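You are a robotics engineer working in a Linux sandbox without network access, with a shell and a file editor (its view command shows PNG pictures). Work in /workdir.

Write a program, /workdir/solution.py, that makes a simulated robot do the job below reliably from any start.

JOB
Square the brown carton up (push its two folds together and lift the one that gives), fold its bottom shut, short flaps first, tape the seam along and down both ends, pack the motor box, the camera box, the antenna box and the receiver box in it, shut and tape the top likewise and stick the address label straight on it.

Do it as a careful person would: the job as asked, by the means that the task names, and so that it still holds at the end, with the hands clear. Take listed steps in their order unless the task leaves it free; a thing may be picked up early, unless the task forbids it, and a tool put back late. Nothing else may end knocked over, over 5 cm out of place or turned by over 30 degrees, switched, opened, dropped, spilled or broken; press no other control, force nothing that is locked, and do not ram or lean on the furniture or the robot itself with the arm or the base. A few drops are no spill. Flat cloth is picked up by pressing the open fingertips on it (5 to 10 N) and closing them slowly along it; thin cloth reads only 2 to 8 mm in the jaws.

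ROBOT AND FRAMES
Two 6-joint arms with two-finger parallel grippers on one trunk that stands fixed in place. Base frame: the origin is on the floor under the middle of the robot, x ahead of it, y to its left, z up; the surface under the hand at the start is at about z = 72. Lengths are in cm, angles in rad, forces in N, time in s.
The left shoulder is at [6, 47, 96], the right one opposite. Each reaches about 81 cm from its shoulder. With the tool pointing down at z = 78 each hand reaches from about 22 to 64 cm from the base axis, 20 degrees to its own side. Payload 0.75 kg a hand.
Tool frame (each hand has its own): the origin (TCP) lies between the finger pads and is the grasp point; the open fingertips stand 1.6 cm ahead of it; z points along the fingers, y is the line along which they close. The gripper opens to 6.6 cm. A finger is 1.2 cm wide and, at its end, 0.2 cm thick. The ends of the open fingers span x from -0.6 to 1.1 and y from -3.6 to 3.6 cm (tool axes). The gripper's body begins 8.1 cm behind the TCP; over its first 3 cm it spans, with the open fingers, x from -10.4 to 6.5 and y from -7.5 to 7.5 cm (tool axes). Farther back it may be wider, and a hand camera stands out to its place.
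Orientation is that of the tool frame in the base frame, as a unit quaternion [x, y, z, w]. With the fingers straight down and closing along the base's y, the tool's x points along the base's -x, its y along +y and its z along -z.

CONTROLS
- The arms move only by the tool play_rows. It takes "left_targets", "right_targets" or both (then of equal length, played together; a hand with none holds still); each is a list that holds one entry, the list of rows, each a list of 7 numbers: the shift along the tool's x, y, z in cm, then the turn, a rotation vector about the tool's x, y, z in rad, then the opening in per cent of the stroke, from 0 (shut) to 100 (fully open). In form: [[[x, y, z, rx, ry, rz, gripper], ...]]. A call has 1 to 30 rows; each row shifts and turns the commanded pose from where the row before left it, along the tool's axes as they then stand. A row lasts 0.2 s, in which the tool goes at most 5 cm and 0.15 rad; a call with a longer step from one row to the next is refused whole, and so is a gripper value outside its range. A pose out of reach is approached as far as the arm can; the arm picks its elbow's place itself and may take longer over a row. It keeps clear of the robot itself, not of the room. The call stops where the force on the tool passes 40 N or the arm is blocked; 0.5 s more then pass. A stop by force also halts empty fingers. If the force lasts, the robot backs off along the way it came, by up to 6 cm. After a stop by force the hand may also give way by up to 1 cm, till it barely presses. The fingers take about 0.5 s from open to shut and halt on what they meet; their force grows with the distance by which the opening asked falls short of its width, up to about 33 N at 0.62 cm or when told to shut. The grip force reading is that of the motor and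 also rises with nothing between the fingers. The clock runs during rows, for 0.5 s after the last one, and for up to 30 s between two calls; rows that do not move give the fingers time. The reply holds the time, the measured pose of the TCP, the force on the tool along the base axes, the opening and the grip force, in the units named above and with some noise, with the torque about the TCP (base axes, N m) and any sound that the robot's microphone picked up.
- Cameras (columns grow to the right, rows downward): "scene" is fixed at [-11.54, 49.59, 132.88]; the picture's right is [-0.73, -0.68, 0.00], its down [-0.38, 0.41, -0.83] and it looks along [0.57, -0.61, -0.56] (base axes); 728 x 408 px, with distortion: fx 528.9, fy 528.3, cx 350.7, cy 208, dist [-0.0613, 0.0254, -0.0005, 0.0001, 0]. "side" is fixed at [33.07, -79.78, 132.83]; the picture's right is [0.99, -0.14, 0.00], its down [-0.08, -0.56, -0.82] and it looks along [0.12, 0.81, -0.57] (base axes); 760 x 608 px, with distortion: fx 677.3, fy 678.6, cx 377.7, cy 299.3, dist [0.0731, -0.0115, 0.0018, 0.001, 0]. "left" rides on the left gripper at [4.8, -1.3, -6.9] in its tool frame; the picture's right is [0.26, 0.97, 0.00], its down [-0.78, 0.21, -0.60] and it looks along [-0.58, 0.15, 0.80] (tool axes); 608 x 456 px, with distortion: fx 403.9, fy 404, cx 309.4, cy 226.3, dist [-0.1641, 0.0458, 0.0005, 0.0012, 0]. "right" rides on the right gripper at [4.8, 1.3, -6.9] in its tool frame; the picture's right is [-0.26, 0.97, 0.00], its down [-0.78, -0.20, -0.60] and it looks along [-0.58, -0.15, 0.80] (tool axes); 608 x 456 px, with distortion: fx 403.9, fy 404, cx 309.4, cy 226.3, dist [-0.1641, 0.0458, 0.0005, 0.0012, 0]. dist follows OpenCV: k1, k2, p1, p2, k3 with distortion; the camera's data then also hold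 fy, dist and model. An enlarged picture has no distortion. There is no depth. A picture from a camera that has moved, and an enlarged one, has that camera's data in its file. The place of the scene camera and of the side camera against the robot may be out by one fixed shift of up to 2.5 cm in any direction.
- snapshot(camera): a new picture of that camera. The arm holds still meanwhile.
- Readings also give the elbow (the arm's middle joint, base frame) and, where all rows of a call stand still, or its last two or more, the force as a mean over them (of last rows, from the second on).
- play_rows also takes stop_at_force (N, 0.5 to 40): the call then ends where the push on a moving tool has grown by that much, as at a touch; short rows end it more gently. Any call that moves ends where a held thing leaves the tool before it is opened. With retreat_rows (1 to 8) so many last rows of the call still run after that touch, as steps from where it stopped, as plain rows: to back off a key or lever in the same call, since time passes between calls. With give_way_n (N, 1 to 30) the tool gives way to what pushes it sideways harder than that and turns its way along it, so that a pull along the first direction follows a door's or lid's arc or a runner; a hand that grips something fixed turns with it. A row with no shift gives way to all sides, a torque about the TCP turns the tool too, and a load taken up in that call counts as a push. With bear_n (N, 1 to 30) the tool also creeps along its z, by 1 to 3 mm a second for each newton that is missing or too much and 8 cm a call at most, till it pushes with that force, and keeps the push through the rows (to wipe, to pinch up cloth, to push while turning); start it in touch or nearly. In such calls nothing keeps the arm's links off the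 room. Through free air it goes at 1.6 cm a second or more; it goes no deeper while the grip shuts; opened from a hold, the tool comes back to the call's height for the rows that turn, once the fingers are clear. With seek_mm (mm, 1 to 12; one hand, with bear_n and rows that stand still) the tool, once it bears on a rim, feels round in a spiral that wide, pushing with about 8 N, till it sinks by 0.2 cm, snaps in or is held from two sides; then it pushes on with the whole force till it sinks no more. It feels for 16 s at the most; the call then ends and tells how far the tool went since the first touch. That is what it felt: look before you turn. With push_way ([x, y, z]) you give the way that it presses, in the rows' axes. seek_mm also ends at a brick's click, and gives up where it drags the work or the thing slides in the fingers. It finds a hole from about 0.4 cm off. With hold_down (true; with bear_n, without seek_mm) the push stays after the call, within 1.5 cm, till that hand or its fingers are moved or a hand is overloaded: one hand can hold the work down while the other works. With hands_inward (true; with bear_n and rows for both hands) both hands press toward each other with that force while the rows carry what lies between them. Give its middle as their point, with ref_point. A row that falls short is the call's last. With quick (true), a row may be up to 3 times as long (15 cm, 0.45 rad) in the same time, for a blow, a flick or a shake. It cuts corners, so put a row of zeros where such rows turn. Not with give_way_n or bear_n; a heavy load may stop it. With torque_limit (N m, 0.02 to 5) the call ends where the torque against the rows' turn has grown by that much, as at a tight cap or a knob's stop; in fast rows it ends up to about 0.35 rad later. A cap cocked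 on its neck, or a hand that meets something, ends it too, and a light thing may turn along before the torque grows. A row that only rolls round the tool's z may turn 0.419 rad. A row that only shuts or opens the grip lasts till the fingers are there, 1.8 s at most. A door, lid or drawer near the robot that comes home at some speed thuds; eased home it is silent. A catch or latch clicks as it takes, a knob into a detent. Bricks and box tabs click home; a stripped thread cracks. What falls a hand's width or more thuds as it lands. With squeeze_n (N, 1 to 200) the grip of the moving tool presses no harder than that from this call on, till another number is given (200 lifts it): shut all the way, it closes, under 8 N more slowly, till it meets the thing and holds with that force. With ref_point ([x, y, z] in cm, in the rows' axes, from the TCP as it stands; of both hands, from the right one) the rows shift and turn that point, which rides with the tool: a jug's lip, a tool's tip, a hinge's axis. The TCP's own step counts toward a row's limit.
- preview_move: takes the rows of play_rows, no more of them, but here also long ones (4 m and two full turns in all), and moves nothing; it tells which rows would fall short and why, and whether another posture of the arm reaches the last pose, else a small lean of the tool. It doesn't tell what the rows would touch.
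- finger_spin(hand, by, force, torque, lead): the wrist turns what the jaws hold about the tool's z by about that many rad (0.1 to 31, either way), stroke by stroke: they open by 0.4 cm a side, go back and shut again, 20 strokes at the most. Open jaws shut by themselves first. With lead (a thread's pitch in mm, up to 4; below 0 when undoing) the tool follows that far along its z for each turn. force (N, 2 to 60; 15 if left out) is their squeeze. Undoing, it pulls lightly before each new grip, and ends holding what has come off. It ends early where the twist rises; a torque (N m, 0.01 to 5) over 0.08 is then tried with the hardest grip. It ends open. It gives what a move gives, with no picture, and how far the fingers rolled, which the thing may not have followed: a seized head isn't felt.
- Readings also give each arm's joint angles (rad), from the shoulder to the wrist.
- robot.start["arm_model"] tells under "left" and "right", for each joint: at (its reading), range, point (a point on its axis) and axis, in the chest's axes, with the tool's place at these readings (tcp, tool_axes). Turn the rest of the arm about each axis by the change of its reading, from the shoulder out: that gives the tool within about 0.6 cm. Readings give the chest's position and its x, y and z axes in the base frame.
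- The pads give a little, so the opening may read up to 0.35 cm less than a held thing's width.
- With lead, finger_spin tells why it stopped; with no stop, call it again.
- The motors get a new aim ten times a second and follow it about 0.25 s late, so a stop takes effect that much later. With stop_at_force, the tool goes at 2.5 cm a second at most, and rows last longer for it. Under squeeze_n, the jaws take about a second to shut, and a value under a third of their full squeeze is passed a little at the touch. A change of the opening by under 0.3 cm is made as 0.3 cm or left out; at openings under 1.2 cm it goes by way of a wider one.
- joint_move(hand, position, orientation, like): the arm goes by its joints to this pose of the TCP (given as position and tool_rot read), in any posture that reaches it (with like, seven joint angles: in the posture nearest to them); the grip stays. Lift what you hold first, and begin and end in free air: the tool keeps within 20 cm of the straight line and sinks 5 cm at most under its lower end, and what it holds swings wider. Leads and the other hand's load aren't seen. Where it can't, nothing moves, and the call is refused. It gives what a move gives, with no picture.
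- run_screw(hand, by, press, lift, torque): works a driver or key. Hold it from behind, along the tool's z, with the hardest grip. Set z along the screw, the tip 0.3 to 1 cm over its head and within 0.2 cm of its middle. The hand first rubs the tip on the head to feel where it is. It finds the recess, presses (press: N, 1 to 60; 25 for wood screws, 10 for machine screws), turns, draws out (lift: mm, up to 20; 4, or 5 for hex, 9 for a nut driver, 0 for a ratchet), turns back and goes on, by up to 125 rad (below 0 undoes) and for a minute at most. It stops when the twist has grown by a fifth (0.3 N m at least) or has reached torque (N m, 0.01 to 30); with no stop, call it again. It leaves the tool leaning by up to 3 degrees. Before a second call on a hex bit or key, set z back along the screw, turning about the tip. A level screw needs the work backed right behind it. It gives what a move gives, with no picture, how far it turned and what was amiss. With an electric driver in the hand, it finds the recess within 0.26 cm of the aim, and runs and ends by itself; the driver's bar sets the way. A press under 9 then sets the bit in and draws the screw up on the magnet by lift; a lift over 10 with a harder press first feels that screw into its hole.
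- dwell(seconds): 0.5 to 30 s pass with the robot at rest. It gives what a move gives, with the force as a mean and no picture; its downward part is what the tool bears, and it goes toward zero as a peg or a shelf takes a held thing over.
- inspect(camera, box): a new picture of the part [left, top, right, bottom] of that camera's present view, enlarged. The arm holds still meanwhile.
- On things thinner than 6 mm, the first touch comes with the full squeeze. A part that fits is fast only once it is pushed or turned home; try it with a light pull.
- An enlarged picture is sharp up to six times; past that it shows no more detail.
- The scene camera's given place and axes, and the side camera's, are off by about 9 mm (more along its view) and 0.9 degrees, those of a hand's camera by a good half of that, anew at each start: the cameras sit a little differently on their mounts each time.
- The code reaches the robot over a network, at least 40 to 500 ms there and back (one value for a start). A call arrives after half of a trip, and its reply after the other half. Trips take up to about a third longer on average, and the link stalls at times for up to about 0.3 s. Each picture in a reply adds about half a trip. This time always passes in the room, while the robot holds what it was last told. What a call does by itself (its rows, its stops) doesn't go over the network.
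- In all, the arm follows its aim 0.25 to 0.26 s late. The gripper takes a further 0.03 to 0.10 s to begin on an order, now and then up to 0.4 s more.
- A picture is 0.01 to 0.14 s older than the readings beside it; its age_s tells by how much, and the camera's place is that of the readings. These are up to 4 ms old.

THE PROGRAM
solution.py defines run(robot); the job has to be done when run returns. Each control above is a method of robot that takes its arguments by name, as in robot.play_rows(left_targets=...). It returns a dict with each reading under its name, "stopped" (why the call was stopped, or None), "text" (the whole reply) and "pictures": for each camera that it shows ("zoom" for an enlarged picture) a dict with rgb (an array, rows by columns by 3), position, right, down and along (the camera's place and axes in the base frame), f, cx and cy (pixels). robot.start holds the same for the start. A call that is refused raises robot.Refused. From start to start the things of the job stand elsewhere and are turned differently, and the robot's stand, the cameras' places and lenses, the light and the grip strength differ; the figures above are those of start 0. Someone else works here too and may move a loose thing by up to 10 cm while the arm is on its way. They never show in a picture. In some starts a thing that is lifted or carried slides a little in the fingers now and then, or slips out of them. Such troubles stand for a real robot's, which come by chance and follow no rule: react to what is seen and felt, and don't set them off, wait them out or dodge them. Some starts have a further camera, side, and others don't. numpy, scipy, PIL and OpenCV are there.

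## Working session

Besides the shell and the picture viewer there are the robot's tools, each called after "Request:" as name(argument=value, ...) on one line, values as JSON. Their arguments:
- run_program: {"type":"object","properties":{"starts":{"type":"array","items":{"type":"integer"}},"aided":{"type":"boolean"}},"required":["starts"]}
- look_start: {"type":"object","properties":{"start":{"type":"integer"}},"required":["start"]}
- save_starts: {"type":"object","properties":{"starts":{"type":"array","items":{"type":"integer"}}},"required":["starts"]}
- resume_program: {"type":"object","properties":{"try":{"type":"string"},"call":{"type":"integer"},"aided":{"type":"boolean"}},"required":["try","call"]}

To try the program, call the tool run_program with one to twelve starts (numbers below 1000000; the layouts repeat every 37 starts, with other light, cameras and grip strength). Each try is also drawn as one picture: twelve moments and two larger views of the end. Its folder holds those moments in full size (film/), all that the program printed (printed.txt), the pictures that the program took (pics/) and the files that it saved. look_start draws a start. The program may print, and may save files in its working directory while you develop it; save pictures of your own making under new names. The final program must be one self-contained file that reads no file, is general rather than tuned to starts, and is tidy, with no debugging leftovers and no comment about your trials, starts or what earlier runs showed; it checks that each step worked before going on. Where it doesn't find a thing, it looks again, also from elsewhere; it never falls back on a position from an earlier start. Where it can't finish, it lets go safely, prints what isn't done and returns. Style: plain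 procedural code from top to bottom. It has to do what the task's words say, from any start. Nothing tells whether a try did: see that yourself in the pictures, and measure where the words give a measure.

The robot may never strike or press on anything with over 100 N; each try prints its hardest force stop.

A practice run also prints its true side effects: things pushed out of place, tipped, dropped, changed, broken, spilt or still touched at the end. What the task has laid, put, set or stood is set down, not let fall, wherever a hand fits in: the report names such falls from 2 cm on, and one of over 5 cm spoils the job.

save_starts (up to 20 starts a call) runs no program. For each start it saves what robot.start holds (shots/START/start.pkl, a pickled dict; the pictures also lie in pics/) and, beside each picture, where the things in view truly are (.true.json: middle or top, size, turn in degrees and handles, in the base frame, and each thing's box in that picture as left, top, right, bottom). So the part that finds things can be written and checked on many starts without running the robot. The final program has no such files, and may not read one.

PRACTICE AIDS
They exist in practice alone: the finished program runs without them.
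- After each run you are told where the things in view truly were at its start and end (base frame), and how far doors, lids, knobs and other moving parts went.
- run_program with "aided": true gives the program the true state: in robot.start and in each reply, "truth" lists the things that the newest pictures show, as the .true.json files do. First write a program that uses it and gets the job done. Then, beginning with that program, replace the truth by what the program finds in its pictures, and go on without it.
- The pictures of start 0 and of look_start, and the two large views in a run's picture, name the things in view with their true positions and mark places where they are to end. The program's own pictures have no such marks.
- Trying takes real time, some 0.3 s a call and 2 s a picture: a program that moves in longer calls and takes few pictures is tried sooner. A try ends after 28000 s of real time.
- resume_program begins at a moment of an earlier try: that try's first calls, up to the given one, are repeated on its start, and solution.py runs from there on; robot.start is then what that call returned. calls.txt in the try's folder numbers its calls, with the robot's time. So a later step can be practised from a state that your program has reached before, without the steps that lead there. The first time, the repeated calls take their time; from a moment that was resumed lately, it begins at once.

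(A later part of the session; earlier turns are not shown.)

Request:
resume_program(try="117_start3", call=230, aided=true)

```text
start 3: the program ran to its end; ended at 533 s after 50 calls; force stops 0; side effects: ct motor is still touched; ct camera is still touched; ct antenna is still touched; ct receiver is still touched; picture: runs/122_start3/film.png
truly, at the start (base frame, cm): brown carton middle [35.5, -13.5, 72.2], turned -95.0 degrees; motor box middle [30.8, 10.7, 74.0], turned 15.0 degrees; brown carton inside top [31.1, -13.1, 79.8], turned -95.0 degrees; camera box middle [51.9, 1.7, 73.8], turned -99.0 degrees; antenna box middle [41.3, 14.1, 73.4], turned 163.0 degrees; receiver box middle [42.1, 3.7, 73.2], turned 32.0 degrees; address label middle [53.4, 19.4, 79.5], turned -91.0 degrees; label feeder middle [57.2, 19.3, 75.7], turned -91.0 degrees; brown carton left wall middle [35.8, -10.0, 72.8], turned to 2.0 degrees (shut 90.0, open 0.0); brown carton left bottom flap middle [27.4, -9.2, 72.8], turned to 0.0 degrees (shut 90.0, open 0.0); brown carton front bottom flap middle [26.7, -12.7, 72.2], turned to 0.0 degrees (shut 90.0, open 0.0); brown carton back wall middle [34.2, -28.4, 73.1], turned to 178.0 degrees (shut 90.0, open 0.0); brown carton back bottom flap middle [25.4, -27.6, 73.1], turned to 0.0 degrees (shut 90.0, open 0.0); brown carton left top flap middle [44.3, -10.7, 72.8], turned to 0.0 degrees (shut 90.0, open 0.0); brown carton front top flap middle [44.4, -14.2, 72.2], turned to 0.0 degrees (shut 90.0, open 0.0); brown carton back top flap middle [43.1, -29.2, 73.1], turned to 0.0 degrees (shut 90.0, open 0.0)
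truly, at the end (base frame, cm): brown carton middle [46.4, -9.5, 84.6], turned 86.0 degrees; motor box middle [13.7, 4.6, 85.3], turned 0.0 degrees; brown carton inside top [38.7, -9.0, 89.1], turned 86.0 degrees; camera box middle [14.0, -4.6, 85.1], turned 1.0 degrees; antenna box middle [3.7, 4.6, 84.7], turned -179.0 degrees; receiver box middle [3.7, -5.0, 84.5], turned 1.0 degrees; address label middle [53.4, 19.4, 79.5], turned -91.0 degrees; brown carton right bottom flap middle [39.2, -1.5, 89.1], turned to 94.0 degrees (shut 90.0, open 0.0); brown carton right wall middle [39.5, 2.3, 84.6], turned to 89.1 degrees (shut 90.0, open 0.0); brown carton front bottom flap middle [42.6, -9.3, 89.7], turned to 90.4 degrees (shut 90.0, open 0.0); brown carton back bottom flap middle [34.9, -8.5, 89.7], turned to 90.5 degrees (shut 90.0, open 0.0); brown carton back wall middle [31.1, -8.3, 84.6], turned to 90.9 degrees (shut 90.0, open 0.0); brown carton left bottom flap middle [38.2, -16.3, 89.1], turned to 93.1 degrees (shut 90.0, open 0.0); brown carton right top flap middle [39.5, 2.3, 76.2], turned to -0.0 degrees (shut 90.0, open 0.0); brown carton front top flap middle [46.3, -9.5, 75.8], turned to 0.9 degrees (shut 90.0, open 0.0); brown carton back top flap middle [31.2, -8.3, 75.8], turned to 1.4 degrees (shut 90.0, open 0.0)
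truly, parts that move: brown carton left wall turns from 90 (shut) to 0 (open) degrees: 2 at the start, 2 to 89.1 on the way, 89.1 at the end; brown carton left bottom flap turns from 90 (shut) to 0 (open) degrees: 0 at the start, 0 to 95.4 on the way, 93.1 at the end; brown carton front bottom flap turns from 90 (shut) to 0 (open) degrees: 0 at the start, 0 to 90.5 on the way, 90.4 at the end; brown carton back wall turns from 90 (shut) to 0 (open) degrees: 178 at the start, 90.9 to 178 on the way, 90.9 at the end; brown carton back bottom flap turns from 90 (shut) to 0 (open) degrees: 0 at the start, 0 to 90.5 on the way, 90.5 at the end; brown carton left top flap turns from 90 (shut) to 0 (open) degrees: 0 at the start, 0 to 0 on the way, 0 at the end; brown carton front top flap turns from 90 (shut) to 0 (open) degrees: 0 at the start, 0 to 4.7 on the way, 0.9 at the end; brown carton back top flap turns from 90 (shut) to 0 (open) degrees: 0 at the start, -3.7 to 1.4 on the way, 1.4 at the end
END tape_half2 t 532.7 calls 280 real 93 
 tape_half2@276 take_gun>move>play: stopped in row 17 (right hand): the held thing left the tool
```

```bash
cd /workdir; ls; wc -l src/*.py; ls runs | tail -8; cat dev/r; cat dev/mk
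```

```text
bak
dev
pics
runs
shots
solution.py
src
start0
v
  513 src/1_core.py
  257 src/2_sight.py
  167 src/3_things.py
   74 src/4_find.py
  140 src/5_boxes.py
  205 src/6_square.py
  130 src/7_turn.py
   98 src/8_flaps.py
  156 src/9_tape.py
   46 src/9a_pack.py
  146 src/9b_label.py
   87 src/9c_job.py
 2019 total
117_start5
117_start7
117_start9
118_start7
119_start7
120_start3
121_start3
122_start3
#!/bin/bash
# r [ck [stop]] : build the whole-job dev version; FILM="name:rows ..." films steps
cd /workdir; python3 - "$@" > dev/m0.py <<'P'
import sys,os
a=sys.argv[1:]+['','']
print("def main(robot):")
for f in os.environ.get('FILM','').split(): print("    filmed(%r,%s)"%tuple(f.split(':')))
print("    DEV['loud']=%r; whole(robot,%r,%r)"%(bool(os.environ.get('LOUD')),a[0] if a[0] not in('','-') else None,a[1] or None))
P
dev/mk dev/m0.py
#!/bin/bash
cd /workdir; (for f in $(ls src/[0-9]*.py | LC_ALL=C sort); do cat $f; done; if [ -n "$1" ]; then cat dev/harness.py "$@"; fi) > solution.py; python3 -c "import ast;ast.parse(open('solution.py').read())"; date +%H:%M:%S
```

```bash
cd /workdir; cat src/1_core.py
```

```text
"""Put up a flat carton, tape its bottom, pack four boxes, tape its top and label it.

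Lengths are in cm and forces in N. A hand's pose is (place of the fingertips, tool axes as columns).
On the carton, u runs along the seam toward the right hand and v across it, away from the robot.
"""
import itertools
import re
from functools import partial

import cv2
import numpy as np
from scipy.optimize import least_squares, minimize
from scipy.spatial import cKDTree
from scipy.spatial.transform import Rotation

HANDS = ("left", "right")
OTHER = {"left": "right", "right": "left"}
SIDE = {"left": -1.0, "right": 1.0}
X, Y, Z = np.eye(3)
NONE = np.zeros(3)

TABLE = 72.0
DECK, DECK_FRONT = 83.3, 20.0
OPEN, TIP = 6.6, 1.6
UPPER_ARM, FOREARM, HAND_LENGTH, KINK = 30.58, 30.0, 21.58, 0.1962
LOWEST = np.array([-1.5, -1.815, 0.035, -3.054, -1.833, -3.054])
HIGHEST = np.array([1.8, 1.222, 3.107, 3.054, 2.199, 3.054])
STIFFNESS = np.array([66, 250, 290, 25, 100, 5]) * 100.0
FRICTION = np.array([0.0015, 0.0115, 0.0095, 0.004, 0.005, 0.003])
FLANGE = np.array([[0.0, 0, 1], [0, 1, 0], [-1, 0, 0]])
REST = np.array([0.25, -0.35, 1.9, 0.0, 1.3, 0.25])

LINK = {}    # the robot and its last reply
ARM = {}     # for each hand: its aim, its calibration and what it holds
WORLD = {}   # for each thing: the blocks (middle, axes, half sizes) that the arms keep clear of
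JOB = {}     # where the things were last seen and how far the work has got


class Trouble(Exception):
    """A step did not go as planned."""


# ---------------------------------------------------------------- geometry

def vec(*values):
    return np.array(values, float)


def unit(v):
    return v / np.linalg.norm(v)


def norm(v):
    return float(np.linalg.norm(v))


def sin(degrees):
    return np.sin(np.radians(degrees))


def cos(degrees):
    return np.cos(np.radians(degrees))


def heading(degrees):
    return vec(cos(degrees), sin(degrees), 0)


def bearing(v):
    return float(np.degrees(np.arctan2(v[1], v[0])))


def wrap(degrees, period=360):
    return (degrees + period / 2) % period - period / 2


def turn(axis, degrees):
    return cv2.Rodrigues(unit(axis) * np.radians(degrees))[0]


def turn_of(axes):
    return Rotation.from_matrix(axes).as_rotvec()


def frame(along, closing):
    """Tool axes with the fingers pointing `along` and closing about the way of `closing`."""
    z = unit(along)
    y = unit(closing - z * (closing @ z))
    return np.column_stack([np.cross(y, z), y, z])


def block(middle, axes, size):
    return np.asarray(middle, float), axes, np.asarray(size, float) / 2


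def corners(part):
    middle, axes, half = part
    return middle + (np.array(list(itertools.product((-1, 1), repeat=3))) * half) @ axes.T


def skin(low, high, step=1.3):
    """Points on the faces of an upright block."""
    lines = [np.linspace(a, b, int((b - a) / step) + 2) for a, b in zip(low, high)]
    points = np.stack(np.meshgrid(*lines), -1).reshape(-1, 3)
    return points[(np.isclose(points, low) | np.isclose(points, high)).any(1)]


def distance(points, part):
    middle, axes, half = part
    beyond = np.abs((points - middle) @ axes) - half
    return np.linalg.norm(np.maximum(beyond, 0), axis=-1) + np.minimum(beyond.max(-1), 0)


# ---------------------------------------------------------------- the arms

def shoulder(hand):
    return vec(6, -47 * SIDE[hand], 96)


def about(axis, angle):
    return cv2.Rodrigues(axis * angle)[0]


def chain(hand, q):
    """The fingertips, the tool's axes, and a point and the axis of each joint."""
    s, base = SIDE[hand], shoulder(hand)
    waist = about(Z, s * q[0])
    elbow = base + waist @ about(Y, q[1] + KINK) @ Z * UPPER_ARM
    forearm = waist @ about(Y, q[1] + q[2] - np.pi / 2)
    wrist = elbow + FOREARM * forearm[:, 0]
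    rolled = forearm @ about(X, s * q[3])
    flange = rolled @ about(Y, q[4]) @ about(X, s * q[5])
    points = np.array([base, base, elbow, wrist, wrist, wrist])
    axes = np.array([s * Z, waist[:, 1], waist[:, 1], s * forearm[:, 0], rolled[:, 1], s * flange[:, 0]])
    return wrist + HAND_LENGTH * flange[:, 0], flange @ FLANGE, points, axes


def forward(hand, q):
    return chain(hand, q)[:2]


def levers(hand, q, point=NONE):
    """How a point of the tool moves and how the tool turns with each joint."""
    tip, tool, points, axes = chain(hand, q)
    return np.cross(axes, tip + tool @ point - points).T, axes.T


def inverse(hand, tip, tool, near=None):
    """Joint angles for a pose, or None where it lies out of reach or past a joint's limit."""
    s = SIDE[hand]
    wrist = tip - HAND_LENGTH * tool[:, 2] - shoulder(hand)
    reach, radius = norm(wrist), np.hypot(wrist[0], wrist[1])
    if not 10 < reach < UPPER_ARM + FOREARM - 0.4:
        return None
    waist = np.arctan2(wrist[1], wrist[0])
    lift = np.arctan2(radius, wrist[2]) - np.arccos((UPPER_ARM**2 + reach**2 - FOREARM**2) / (2 * UPPER_ARM * reach))
    dip = np.arctan2(UPPER_ARM * np.cos(lift) - wrist[2], radius - UPPER_ARM * np.sin(lift))
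    m = (about(Z, waist) @ about(Y, dip)).T @ tool @ FLANGE.T
    q = vec(s * waist, lift - KINK, dip - lift + KINK + np.pi / 2, s * np.arctan2(m[1, 0], -m[2, 0]),
            np.arccos(np.clip(m[0, 0], -1, 1)), s * np.arctan2(m[0, 1], m[0, 2]))
    jumps = near is not None and np.abs(q - near).max() > 1.2
    return None if jumps or (q < LOWEST + 0.05).any() or (q > HIGHEST - 0.05).any() else q


def ease(hand, q):
    """How far a posture stays from the limits of reach, of the joints and of a straight wrist."""
    stretch = UPPER_ARM + FOREARM - norm(chain(hand, q)[2][3] - shoulder(hand))
    return min((q - LOWEST).min(), (HIGHEST - q).min(), q[4] - 0.1, stretch / 10)


def effort(q0, q1):
    return norm((q1 - q0) * (1, 1, 1, 0.4, 0.4, 0.25))


def read_pose(hand):
    reply = LINK["reply"]
    tool = Rotation.from_quat(reply[hand + "_tool_rot"]).as_matrix()
    return np.array(reply[hand + "_position"]) + TIP * tool[:, 2], tool


def read_joints(hand):
    return np.array(LINK["reply"][hand + "_joint angles"])[[0, 1, 3, 4, 5, 6]]


def joints(hand):
    return read_joints(hand) + ARM[hand]["offset"]


def pose(hand):
    return forward(hand, joints(hand))


def aim(hand):
    return forward(hand, ARM[hand]["q"])


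def width(hand):
    return LINK["reply"][hand + "_width"]


def lag(hand):
    return ARM[hand]["q"] - joints(hand)


def busy(hand):
    return ARM[hand]["load"] is not None or ARM[hand]["push"].any()


def connect(robot):
    LINK.update(robot=robot, reply=robot.start, heard=[])
    WORLD["table"] = [block((0, 0, TABLE - 20), np.eye(3), (400, 400, 40))]
    WORLD["deck"] = [block((DECK_FRONT - 25, 0, DECK - 10), np.eye(3), (50, 130, 20))]
    for hand in HANDS:
        ARM[hand] = dict(offset=np.zeros(6), mount=np.zeros(6), bias=np.zeros(6), friction=FRICTION.copy(), trails=[],
                         opening=min(width(hand), OPEN), load=None, holds=None, point=NONE)
        anchor(hand)


def anchor(hand):
    """After a stop the robot takes the measured pose for its aim; follow suit."""
    ARM[hand].update(sent=read_pose(hand), q=joints(hand), way=np.zeros(6), trim=np.zeros(6), push=NONE)


# ---------------------------------------------------------------- keeping clear

def hand_shape(hand, opening):
    """The convex parts of a hand as points in the tool's axes, from the fingertips."""
    fingers = [np.array([(x * min(0.55 + 0.33 * d, 2.9), s * (opening / 2 + y), -d)
                         for d in np.arange(0, 9.4, 0.77) for x in (-1, 0, 1) for y in (0.05 * d, min(0.2 + 0.4 * d, 2.55))])
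               for s in (-1, 1)]
    lens = 1.3 * SIDE[hand]
    return fingers + [skin((-2, -7.5, -11.9), (2, 7.5, -9.3), 1.6), skin((3.5, lens - 1.2, -10.6), (6.5, lens + 1.2, -8.9)),
                      skin((-12, -2.3, -15.6), (-6.5, 2.3, -10.9), 1.9), skin((-4.3, -3, -23), (2, 3, -11), 2.5)]


SHAPES = {}
LIMB = skin((-2.5, -2.8, -3), (2.5, 2.8, 30), 3)


def body(hand, q, opening):
    """The convex parts of an arm, with what it holds, as points in the base frame."""
    key = hand, round(opening * 4) / 4
    if key not in SHAPES:
        SHAPES[key] = hand_shape(*key)
    tip, tool, points, axes = chain(hand, q)
    load = ARM[hand]["load"]
    parts = [tip + part @ tool.T for part in SHAPES[key]] + [points[2] + LIMB @ frame(points[3] - points[2], axes[1]).T]
    return parts if load is None else parts + [tip + load @ tool.T]


def gap(points, but=()):
    """The least distance from points to the table, the robot's deck and the things, but for those named."""
    parts = [part for name, parts in WORLD.items() if name not in but for part in parts]
    return min(distance(points, part).min() for part in parts)


def room(hand, q, opening, but=()):
    return gap(np.vstack(body(hand, q, opening)), but)


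def above(tip, tool, rise):
    """A pose on the way out from a pose: half upward, half backward."""
    return tip + rise * unit(Z - tool[:, 2]), tool


def clearance(hand, poses, opening, but):
    """The least room that a hand has in some poses; far below zero where it cannot take one of them."""
    qs = [inverse(hand, tip, tool) for tip, tool in poses]
    if any(q is None or ease(hand, q) < 0.06 for q in qs) or np.abs(np.diff(qs, axis=0)).max(initial=0) > 1:
        return -99.0
    if min(part[:, 2].min() for part in body(hand, qs[0], opening)[2:]) < TABLE + 0.7:
        return -99.0
    return min(room(hand, q, opening, (*but, "table")) for q in qs)


def apart(qs, openings):
    left, right = (np.vstack(body(hand, qs[hand], openings[hand])) for hand in HANDS)
    return min(cKDTree(left).query(right, distance_upper_bound=9)[0].min(), 9)


def between(hand, q0, q1, step=4.4, swing=0.13):
    """Postures on the way from q0 to q1, with no more than one row between any two."""
    count = 1
    while True:
        qs = [q0 + (q1 - q0) * k / count for k in range(count + 1)]
        poses = [forward(hand, q) for q in qs]
        worst = max(max(norm(a[0] - b[0]) / step, norm(a[1] - b[1]) / 1.414 / swing) for a, b in zip(poses, poses[1:]))
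        if worst <= 1:
            return qs[1:]
        count = int(count * worst) + 1


def detours(hand, q):
    """Postures that lie above a posture, or back from it."""
    tip, tool = forward(hand, q)
    home = unit((shoulder(hand) - tip) * (1, 1, 0))
    shifts = [7 * Z, 5 * Z - 6 * tool[:, 2], 14 * Z, 12 * Z + 10 * home, 22 * Z + 8 * home]
    found = [inverse(hand, tip + shift, tool, q) for shift in shifts]
    return [q] + [other for other in found if other is not None]


def route(hand, goal, opening, around=None):
    """A free way from the present aim to a posture; `around` is where the other arm stands, if it counts."""
    start, other = ARM[hand]["q"], OTHER[hand]
    wide = max(opening, ARM[hand]["opening"])

    def clearance(q):
        gap = 9 if around is None else apart({hand: q, other: around[0]}, {hand: wide, other: around[1]})
        return min(room(hand, q, wide), gap - 1)

    ends = [(forward(hand, q)[0], clearance(q) - 0.4) for q in (start, goal)]
    legs = {}

    def free(q):
        tip = forward(hand, q)[0]
        return clearance(q) >= min([2.2] + [gap + 0.2 * norm(tip - place) for place, gap in ends])

    def leg(a, b):
        key = a.tobytes(), b.tobytes()
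        if key not in legs:
            qs = between(hand, a, b) if norm(a - b) > 1e-6 else []
            legs[key] = qs if all(free(q) for q in qs[1::2] + qs[::2]) else None
        return legs[key]

    ways = []
    for a, b in itertools.product(detours(hand, start), detours(hand, goal)):
        high = (a + b) / 2 - vec(0, 0.45, 0.1, 0, 0, 0)
        ways += [[start, a, b, goal], [start, a, high, b, goal], [start, a, REST, b, goal]]
    for way in sorted(ways, key=lambda way: sum(map(effort, way, way[1:]))):
        if all(leg(a, b) is not None for a, b in zip(way, way[1:])):
            return [q for a, b in zip(way, way[1:]) for q in leg(a, b)] or [goal]
    return None


# ---------------------------------------------------------------- moving

def row(hand, q, opening, push):
    """The next row of play_rows, led ahead by the joints' friction and by the force that is wanted."""
    arm = ARM[hand]
    arm["way"] = np.clip(arm["way"] + (q - arm["q"]) / 0.002, -1, 1)
    lead = arm["bias"] + arm["trim"] + arm["friction"] * arm["way"] + levers(hand, q, arm["point"])[0].T @ push / STIFFNESS
    tip, tool = forward(hand, q - arm["offset"] + lead)
    was_tip, was_tool = arm["sent"]
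    shift = was_tool.T @ (tip - TIP * tool[:, 2] - was_tip + TIP * was_tool[:, 2])
    swing = turn_of(was_tool.T @ tool)
    share = min(1, 4.95 / max(norm(shift), 1e-6), 0.149 / max(norm(swing), 1e-6))
    tool = was_tool @ cv2.Rodrigues(share * swing)[0]
    tip = was_tip - TIP * was_tool[:, 2] + was_tool @ shift * share + TIP * tool[:, 2]
    arm.update(q=q, opening=opening, push=push, sent=(tip, tool))
    return [float(x) for x in (*share * shift, *share * swing, np.clip(opening / OPEN, 0, 1) * 100)]


def play(tracks, **options):
    """Play lists of (joint angles, opening, force) for one or both hands."""
    count = max(len(track) for track in tracks.values())
    tracks = {hand: tracks.get(hand) or [(ARM[hand]["q"], ARM[hand]["opening"], ARM[hand]["push"])] for hand in HANDS}
    done = repeats = 0
    while done < count:
        steps = range(done, min(done + 30, count))
        rows = {hand + "_targets": [[row(hand, *track[min(k, len(track) - 1)]) for k in steps]] for hand, track in tracks.items()}
        reply = LINK["reply"] = LINK["robot"].play_rows(**rows, **options)
        LINK["heard"] += [line for line in reply["text"].split("\n") if line.startswith("heard")]
        short = [hand for hand in HANDS if any(key.startswith(hand + " hand out of reach") for key in reply)]
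        astray = [hand for hand in short if norm(pose(hand)[0] - aim(hand)[0]) > 1.3 or ARM[hand]["push"].any()]
        for hand in HANDS if reply["stopped"] else short:
            anchor(hand)
        if astray:
            raise Trouble(f"the {astray[0]} hand fell short of its way")
        if not reply["stopped"]:
            done += len(steps)
            continue
        carrying = any(ARM[hand]["load"] is not None and hand in reply["stopped"] for hand in HANDS)
        at = re.search(r"row (\d+)", reply["stopped"])
        repeats += 1
        if "held thing" not in reply["stopped"] or carrying or not at or repeats > 5:
            raise Trouble(reply["stopped"])
        done += int(at[1]) - 1


def straight(hand, q, targets, counts):
    """Rows along straight lines through targets (tip, tool, opening, force), or None where one is out of reach."""
    track = []
    for (tip0, tool0, _, push0), (tip1, tool1, opening, push1), count in zip(targets, targets[1:], counts):
        swing = turn_of(tool0.T @ tool1)
        for k in np.arange(1, count + 1) / count:
            q = inverse(hand, tip0 + (tip1 - tip0) * k, tool0 @ cv2.Rodrigues(swing * k)[0], q)
            if q is None:
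                return None
            track.append((q, opening, push0 + (push1 - push0) * k))
    return track


def at(tip=None, tool=None, opening=None, push=None):
    """A target; what is left out stays as it is."""
    return tip, tool, opening, push


def move(*stages, speed=3.0, swing=0.11):
    """Go straight through stages, each a target for one or both hands, at so many cm and rad a row."""
    hands = [hand for hand in HANDS if any(hand in stage for stage in stages)]
    targets = {hand: [(*aim(hand), ARM[hand]["opening"], ARM[hand]["push"])] for hand in hands}
    counts = []
    for stage in stages:
        most = 0
        for hand in hands:
            old = targets[hand][-1]
            new = tuple(was if wanted is None else wanted for was, wanted in zip(old, stage.get(hand, at())))
            targets[hand].append(new)
            most = max(most, norm(new[0] - old[0]) / speed, norm(turn_of(old[1].T @ new[1])) / swing, norm(new[3] - old[3]) / 3)
        counts.append(int(most) + 1)
    tracks = {hand: straight(hand, ARM[hand]["q"], targets[hand], counts) for hand in hands}
    if any(track is None for track in tracks.values()):
        raise Trouble("a straight move leaves the arm's reach")
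    play(tracks)


def go(hand, *target, speed=3.0, swing=0.11, **named):
    move({hand: at(*target, **named)}, speed=speed, swing=swing)


def shift(hand, by, **named):
    go(hand, aim(hand)[0] + by, **named)


def grip(hand, opening, rows=3):
    move(*[{hand: at(opening=opening)}] * rows)


def squeeze(hand, force):
    """Shut a hand, and from now on grip with no more than a force."""
    play({hand: [(ARM[hand]["q"], 0, ARM[hand]["push"])] * 6}, squeeze_n=force)


def release(hand, opening):
    ARM[hand].update(load=None, holds=None, point=NONE)
    grip(hand, opening)


def learn(hand):
    """Update the model of how far each joint trails its command, from a move in free air."""
    arm = ARM[hand]
    trail = lag(hand) + arm["bias"] + arm["friction"] * arm["way"]
    arm["trails"] = arm["trails"][-39:] + [(arm["way"].copy(), trail)]
    ways, trails = (np.array(column) for column in zip(*arm["trails"]))
    for j in range(6):
        good = (np.abs(ways[:, j]) > 0.99) & (np.abs(trails[:, j]) < 0.06)
        terms = np.vstack([np.column_stack([np.ones(good.sum()), ways[good, j]]), 0.8 * np.eye(2)])
        bias, friction = np.linalg.lstsq(terms, np.r_[trails[good, j], 0, 0.8 * FRICTION[j]], rcond=None)[0]
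        arm["bias"][j], arm["friction"][j] = bias, max(friction, 0.4 * FRICTION[j])


def travel(goals):
    """Bring hands through free air to postures; goals maps a hand to (joint angles, opening)."""
    if any(q is None for q, _ in goals.values()):
        raise Trouble("a pose is out of reach")
    now = {hand: (ARM[hand]["q"], ARM[hand]["opening"]) for hand in HANDS}
    plans = []
    if len(goals) == 2:
        ways = {hand: route(hand, *goals[hand]) for hand in HANDS}
        if all(ways.values()):
            need = min([3.5] + [apart(*({hand: end[hand][i] for hand in HANDS} for i in (0, 1))) - 0.5 for end in (now, goals)])
            openings = {hand: goals[hand][1] for hand in HANDS}
            steps = range(max(len(way) for way in ways.values()))
            if all(apart({hand: way[min(k, len(way) - 1)] for hand, way in ways.items()}, openings) >= need for k in steps):
                plans = [ways]
    for order in itertools.permutations(goals):
        if not plans:
            places = dict(now)
            for hand in order:
                plans.append({hand: route(hand, *goals[hand], places[OTHER[hand]])})
                places[hand] = goals[hand]
            plans = plans if all(way for plan in plans for way in plan.values()) else []
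    if not plans:
        raise Trouble("no free way for the arms")
    for ways in plans:
        tracks = {}
        for hand, way in ways.items():
            ARM[hand]["trim"] = np.zeros(6)
            before = way[-2] if len(way) > 1 else ARM[hand]["q"]
            tracks[hand] = [(q, goals[hand][1], NONE) for q in way[:-1] + [0.3 * before + 0.7 * way[-1], way[-1]]]
        play(tracks)
        for hand in ways:
            if norm(pose(hand)[0] - aim(hand)[0]) > 4:
                anchor(hand)
                raise Trouble(f"the {hand} hand did not get where it was sent")
            if ARM[hand]["load"] is None:
                learn(hand)


def reach(targets):
    """Travel to targets (tip, tool, opening)."""
    travel({hand: (inverse(hand, tip, tool), ARM[hand]["opening"] if opening is None else opening)
            for hand, (tip, tool, opening, _) in targets.items()})


def settle(*hands, within=0.2):
    """In free air, trim the commands till the hands stand where they are meant to."""
    for _ in range(3):
        tracks = {}
        for hand in hands:
            arm, error = ARM[hand], lag(hand)
            reaches = levers(hand, arm["q"], arm["point"])[0]
            if norm(reaches @ error) > within or np.abs(error).max() > 0.025:
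                matters = (np.linalg.norm(reaches, axis=0) * np.abs(error) > within / 3) | (np.abs(error) > 0.012)
                arm["trim"] = np.clip(arm["trim"] + 0.85 * error * matters, -0.07, 0.07)
                back = matters & (error * arm["way"] < 0)
                arm["way"] = np.where(back, 0.6 * np.sign(error), arm["way"])
                tracks[hand] = [(arm["q"], arm["opening"], arm["push"])]
        if not tracks:
            return
        play(tracks)
```

```bash
cd /workdir; cat src/9_tape.py
```

```text
# ---------------------------------------------------------------- taping

GRASP, NOSE, ROLLER = vec(-7.7, -1.6, -0.3), vec(15.4, -1.6, -2.4), vec(14.4, -5.05, 0)
HANDLE = np.vstack([point + 0.5 * (CIRCLE * cos(slope) + Z * sin(slope)) for slope in (-90, -45, 0, 45, 90)
                    for point in corners(block((-8.55, -1.6, 0), np.eye(3), (11.6, 1.1, 2.4)))]
                   + [corners(block((-2.2, -1.6, 0), np.eye(3), (0.5, 3.2, 4)))])


def locate_gun():
    middle = JOB["gun"][0]
    return locate("tape gun", lambda views, radius: find_gun(views, middle, radius), ["right"], middle, 36)


def gun_arc(place, angle=0, tilt=0, slide=0):
    """The hand on the handle, with the fingers tilted toward the gun's nose, while the gun stands on that at an angle.

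    While it is still low, a gun that lies far away slides to where the arm can stand it upright.
    """
    axes = turn(Z, place[1])
    nose = place[0] + axes @ NOSE
    nose = nose - axes[:, 0] * min(angle / 28, 1) * max(0, norm((nose - shoulder("right"))[:2]) - 53)
    return nose + axes @ turn(Y, angle) @ (GRASP - slide * X - NOSE), axes @ turn(Y, -tilt) @ frame(-Z, Y)


def hung_gun(swivel, slide, depth):
    """The gun's origin and axes in the tool's axes; at a swivel of 0 it is in line with the fingers."""
    axes = turn(Y, swivel) @ np.column_stack([Z, Y, -X])
    return depth * X - axes @ (GRASP - slide * X), axes


def note_gun(*hung):
    origin, axes = hung_gun(*hung)
    load = np.vstack([middle + skin(-half, half, 2) @ axes.T for middle, _, half in gun_parts(origin, axes)])
    ARM["right"].update(load=load, holds=("gun",), point=origin + axes @ ROLLER)
    JOB["hung"] = hung


def take_gun():
    """Take the gun by its handle and lift it in a light grip, so that it swivels till it hangs from the fingers."""
    views = locate_gun()
    tip, tool = gun_arc(JOB["gun"])
    reach({"right": at(tip + 7 * Z, tool, 4.5)})
    seen = JOB["gun"][0]
    if not find_gun(views + [picture("right")], seen, 3) or norm(JOB["gun"][0] - seen) > 2:
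        raise Trouble("the tape gun is no longer where it was")
    tip, tool = gun_arc(JOB["gun"])
    go("right", tip + 3.5 * Z, tool)
    settle("right")
    go("right", tip, speed=1.2)
    squeeze("right", 8)
    check_gun()
    note_gun(-2, 0.8, 0.9)
    WORLD.pop("gun", None)
    move(*[{"right": at(*gun_arc(JOB["gun"], angle, angle / 11))} for angle in range(10, 91, 10)], speed=1.5)
    shift("right", 0.8 * Z)
    squeeze("right", 200)
    shift("right", 4 * Z - 3 * heading(JOB["gun"][1]), speed=1.5)
    check_gun()


def measure_gun():
    """See by the outline of its handle how the gun hangs between the fingers."""
    check_gun()
    view, (tip, tool) = picture("right"), pose("right")
    view["hidden"][:] = False
    red = (tint(view, "red") > 0.3) & (np.linalg.norm((shade(view) - ARM["right"]["white"])[..., :2], axis=-1) > 0.4)
    count, patches, stats, _ = cv2.connectedComponentsWithStats(cv2.erode(red.astype(np.uint8), None))
    if count < 2:
        raise Trouble("the tape gun's handle is not to be seen")
    patch = cv2.dilate((patches == 1 + stats[1:, cv2.CC_STAT_AREA].argmax()).astype(np.uint8), None)
    view["handle"] = cv2.fillConvexPoly(np.full(red.shape, -1, np.float32), cv2.convexHull(cv2.findNonZero(patch)), 1)

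    def model(swivel, slide, depth, aside):
        origin, axes = hung_gun(swivel, slide, depth)
        return [("handle", [tip + (origin + aside * Y + HANDLE @ axes.T) @ tool.T])]

    (swivel, slide, depth, _), quality = fit([view], model, (*JOB["hung"], 0), (2, 0.4, 0.3, 0.2))
    print('   hung', vec(swivel, slide, depth, quality))
    if quality < 0.7 or not -11 < swivel < 12:
        raise Trouble("the tape gun does not hang as it should")
    note_gun(swivel, slide + 0.6, depth - 0.5)


def check_gun():
    if not 1.5 < width("right") < 3:
        raise Trouble("the right hand does not hold the tape gun")


def lay_gun_down():
    """Stand the gun on its nose where it came from and lower its handle."""
    home, (swivel, slide, _) = JOB["gun home"], JOB["hung"]
    arc = [gun_arc(home, 58 * share, (32 + swivel) * share, slide) for share in np.linspace(1, 0, 7)]
    reach({"right": at(arc[0][0] + 6 * Z, arc[0][1])})
    move(*[{"right": at(*target)} for target in arc], speed=1.3)
    release("right", 4.5)
    shift("right", 8 * Z)
    JOB["gun"], WORLD["gun"] = home, gun_parts(home[0], turn(Z, home[1]))


def roller_pose(point, u, lean):
    """The right hand's pose that puts the middle of the roller at a point, with the gun leaning along u."""
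    axes = turn(np.cross(Z, u), lean) @ np.column_stack([-Z, -u, np.cross(Z, u)])
    tool = axes @ hung_gun(*JOB["hung"])[1].T
    return point - tool @ ARM["right"]["point"], tool


def run_tape(top, u):
    """Roll tape from the middle of the seam over the right end, down it and up again to press it on, and cut it off."""
    def roller(along, rise, lean, push=NONE):
        return {"right": at(*roller_pose(top + along * u + rise * Z, u, lean), push=push)}

    reach(roller(24, 5, 10))
    measure_gun()
    move(roller(6, 5, 25), roller(-2, 3, 25))
    settle("right")
    move(*[roller(-2, 0.6, 25, -4 * Z)] * 2, speed=0.5); see('down')
    (tip, tool), (swivel, slide, depth) = pose("right"), JOB["hung"]
    note_gun(swivel, slide + ((tip + tool @ ARM["right"]["point"] - top)[2] - 1.2) / cos(25), depth)
    move(roller(-2, 1.2, 25, -7 * Z))
    move(roller(9, 1.2, 33, -7 * Z), speed=0.8); see('edge')
    move(roller(10.8, 1, 42, -6 * Z), roller(11, 0.6, 62, -4 * Z), speed=0.8, swing=0.06); see('leant')
    move(roller(13.6, 0, 62, -2 * Z), roller(13.2, -1.8, 62), speed=0.8); see('over')
    move(roller(12.5, -2.8, 62, -3 * u), {**roller(11.5, -2.8, 62, -7 * u), "left": at(push=3 * u - 20 * Z)}, speed=0.4); see('w2')
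    move(roller(11.5, -5, 62, -7 * u), speed=0.4); see('tab')
    move(roller(11.5, 0.8, 62, -7 * u), speed=0.4); see('up')
    move({**roller(12, -5.6, 62, -4 * u), "left": at(push=-16 * Z)}, speed=0.6); see('again')
    move(*[roller(12.5 + out, -5.6, lean, -3 * u) for out, lean in ((0, 62), (0, 50), (0.05, 40), (0.5, 30))], speed=1.2, swing=0.06)
    move(roller(22, -5.6, 30), speed=0.8); see('off')
    move(roller(22, 3, 20))


def shows_tape(top, u, view):
    """Whether the right half of the seam and the end below it differ in colour from the card on both sides."""
    v, colours = np.cross(Z, u), shade(view)[..., :2]
    colours[view["hidden"][::2, ::2]] = np.nan
    for middle, way in [(top + along * u, u) for along in (0, 5, 9)] + [(top + LENGTH / 2 * u - down * Z, 0.5 * Z) for down in (1.6, 3.4)]:
        patch = middle + np.stack(np.meshgrid(*[np.linspace(-1, 1, 7)] * 2), -1) @ (way, v)
        pixels = [(project(view, patch + across * v) / 2).astype(np.float32) for across in (0, -5.3, 5.3)]
        strip, *sides = (np.median(cv2.remap(colours, where, None, cv2.INTER_NEAREST, borderValue=(np.nan,) * 2), axis=(0, 1)) for where in pixels)
        contrasts = [norm(strip - side) for side in sides if np.isfinite(strip - side).all()]
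        print('   contrast', np.round(contrasts, 2))
        if min(contrasts, default=0) < 0.045:
            return False
    return (view["eye"] - top) @ u > LENGTH / 2 + 6


def tape_half():
    """Tape the right half of the seam and down the right end."""
    middle, u = centre_carton(*FLAPS)
    top = middle + 5.5 * Z
    hold_flaps(top, u)
    take_gun()
    run_tape(top, u)
    lift_off("left", 5 * Z)
    lay_gun_down()
    locate("tape", lambda views, _: shows_tape(top, u, views[0]), ["right"], top + 6 * u, 34, u)
```

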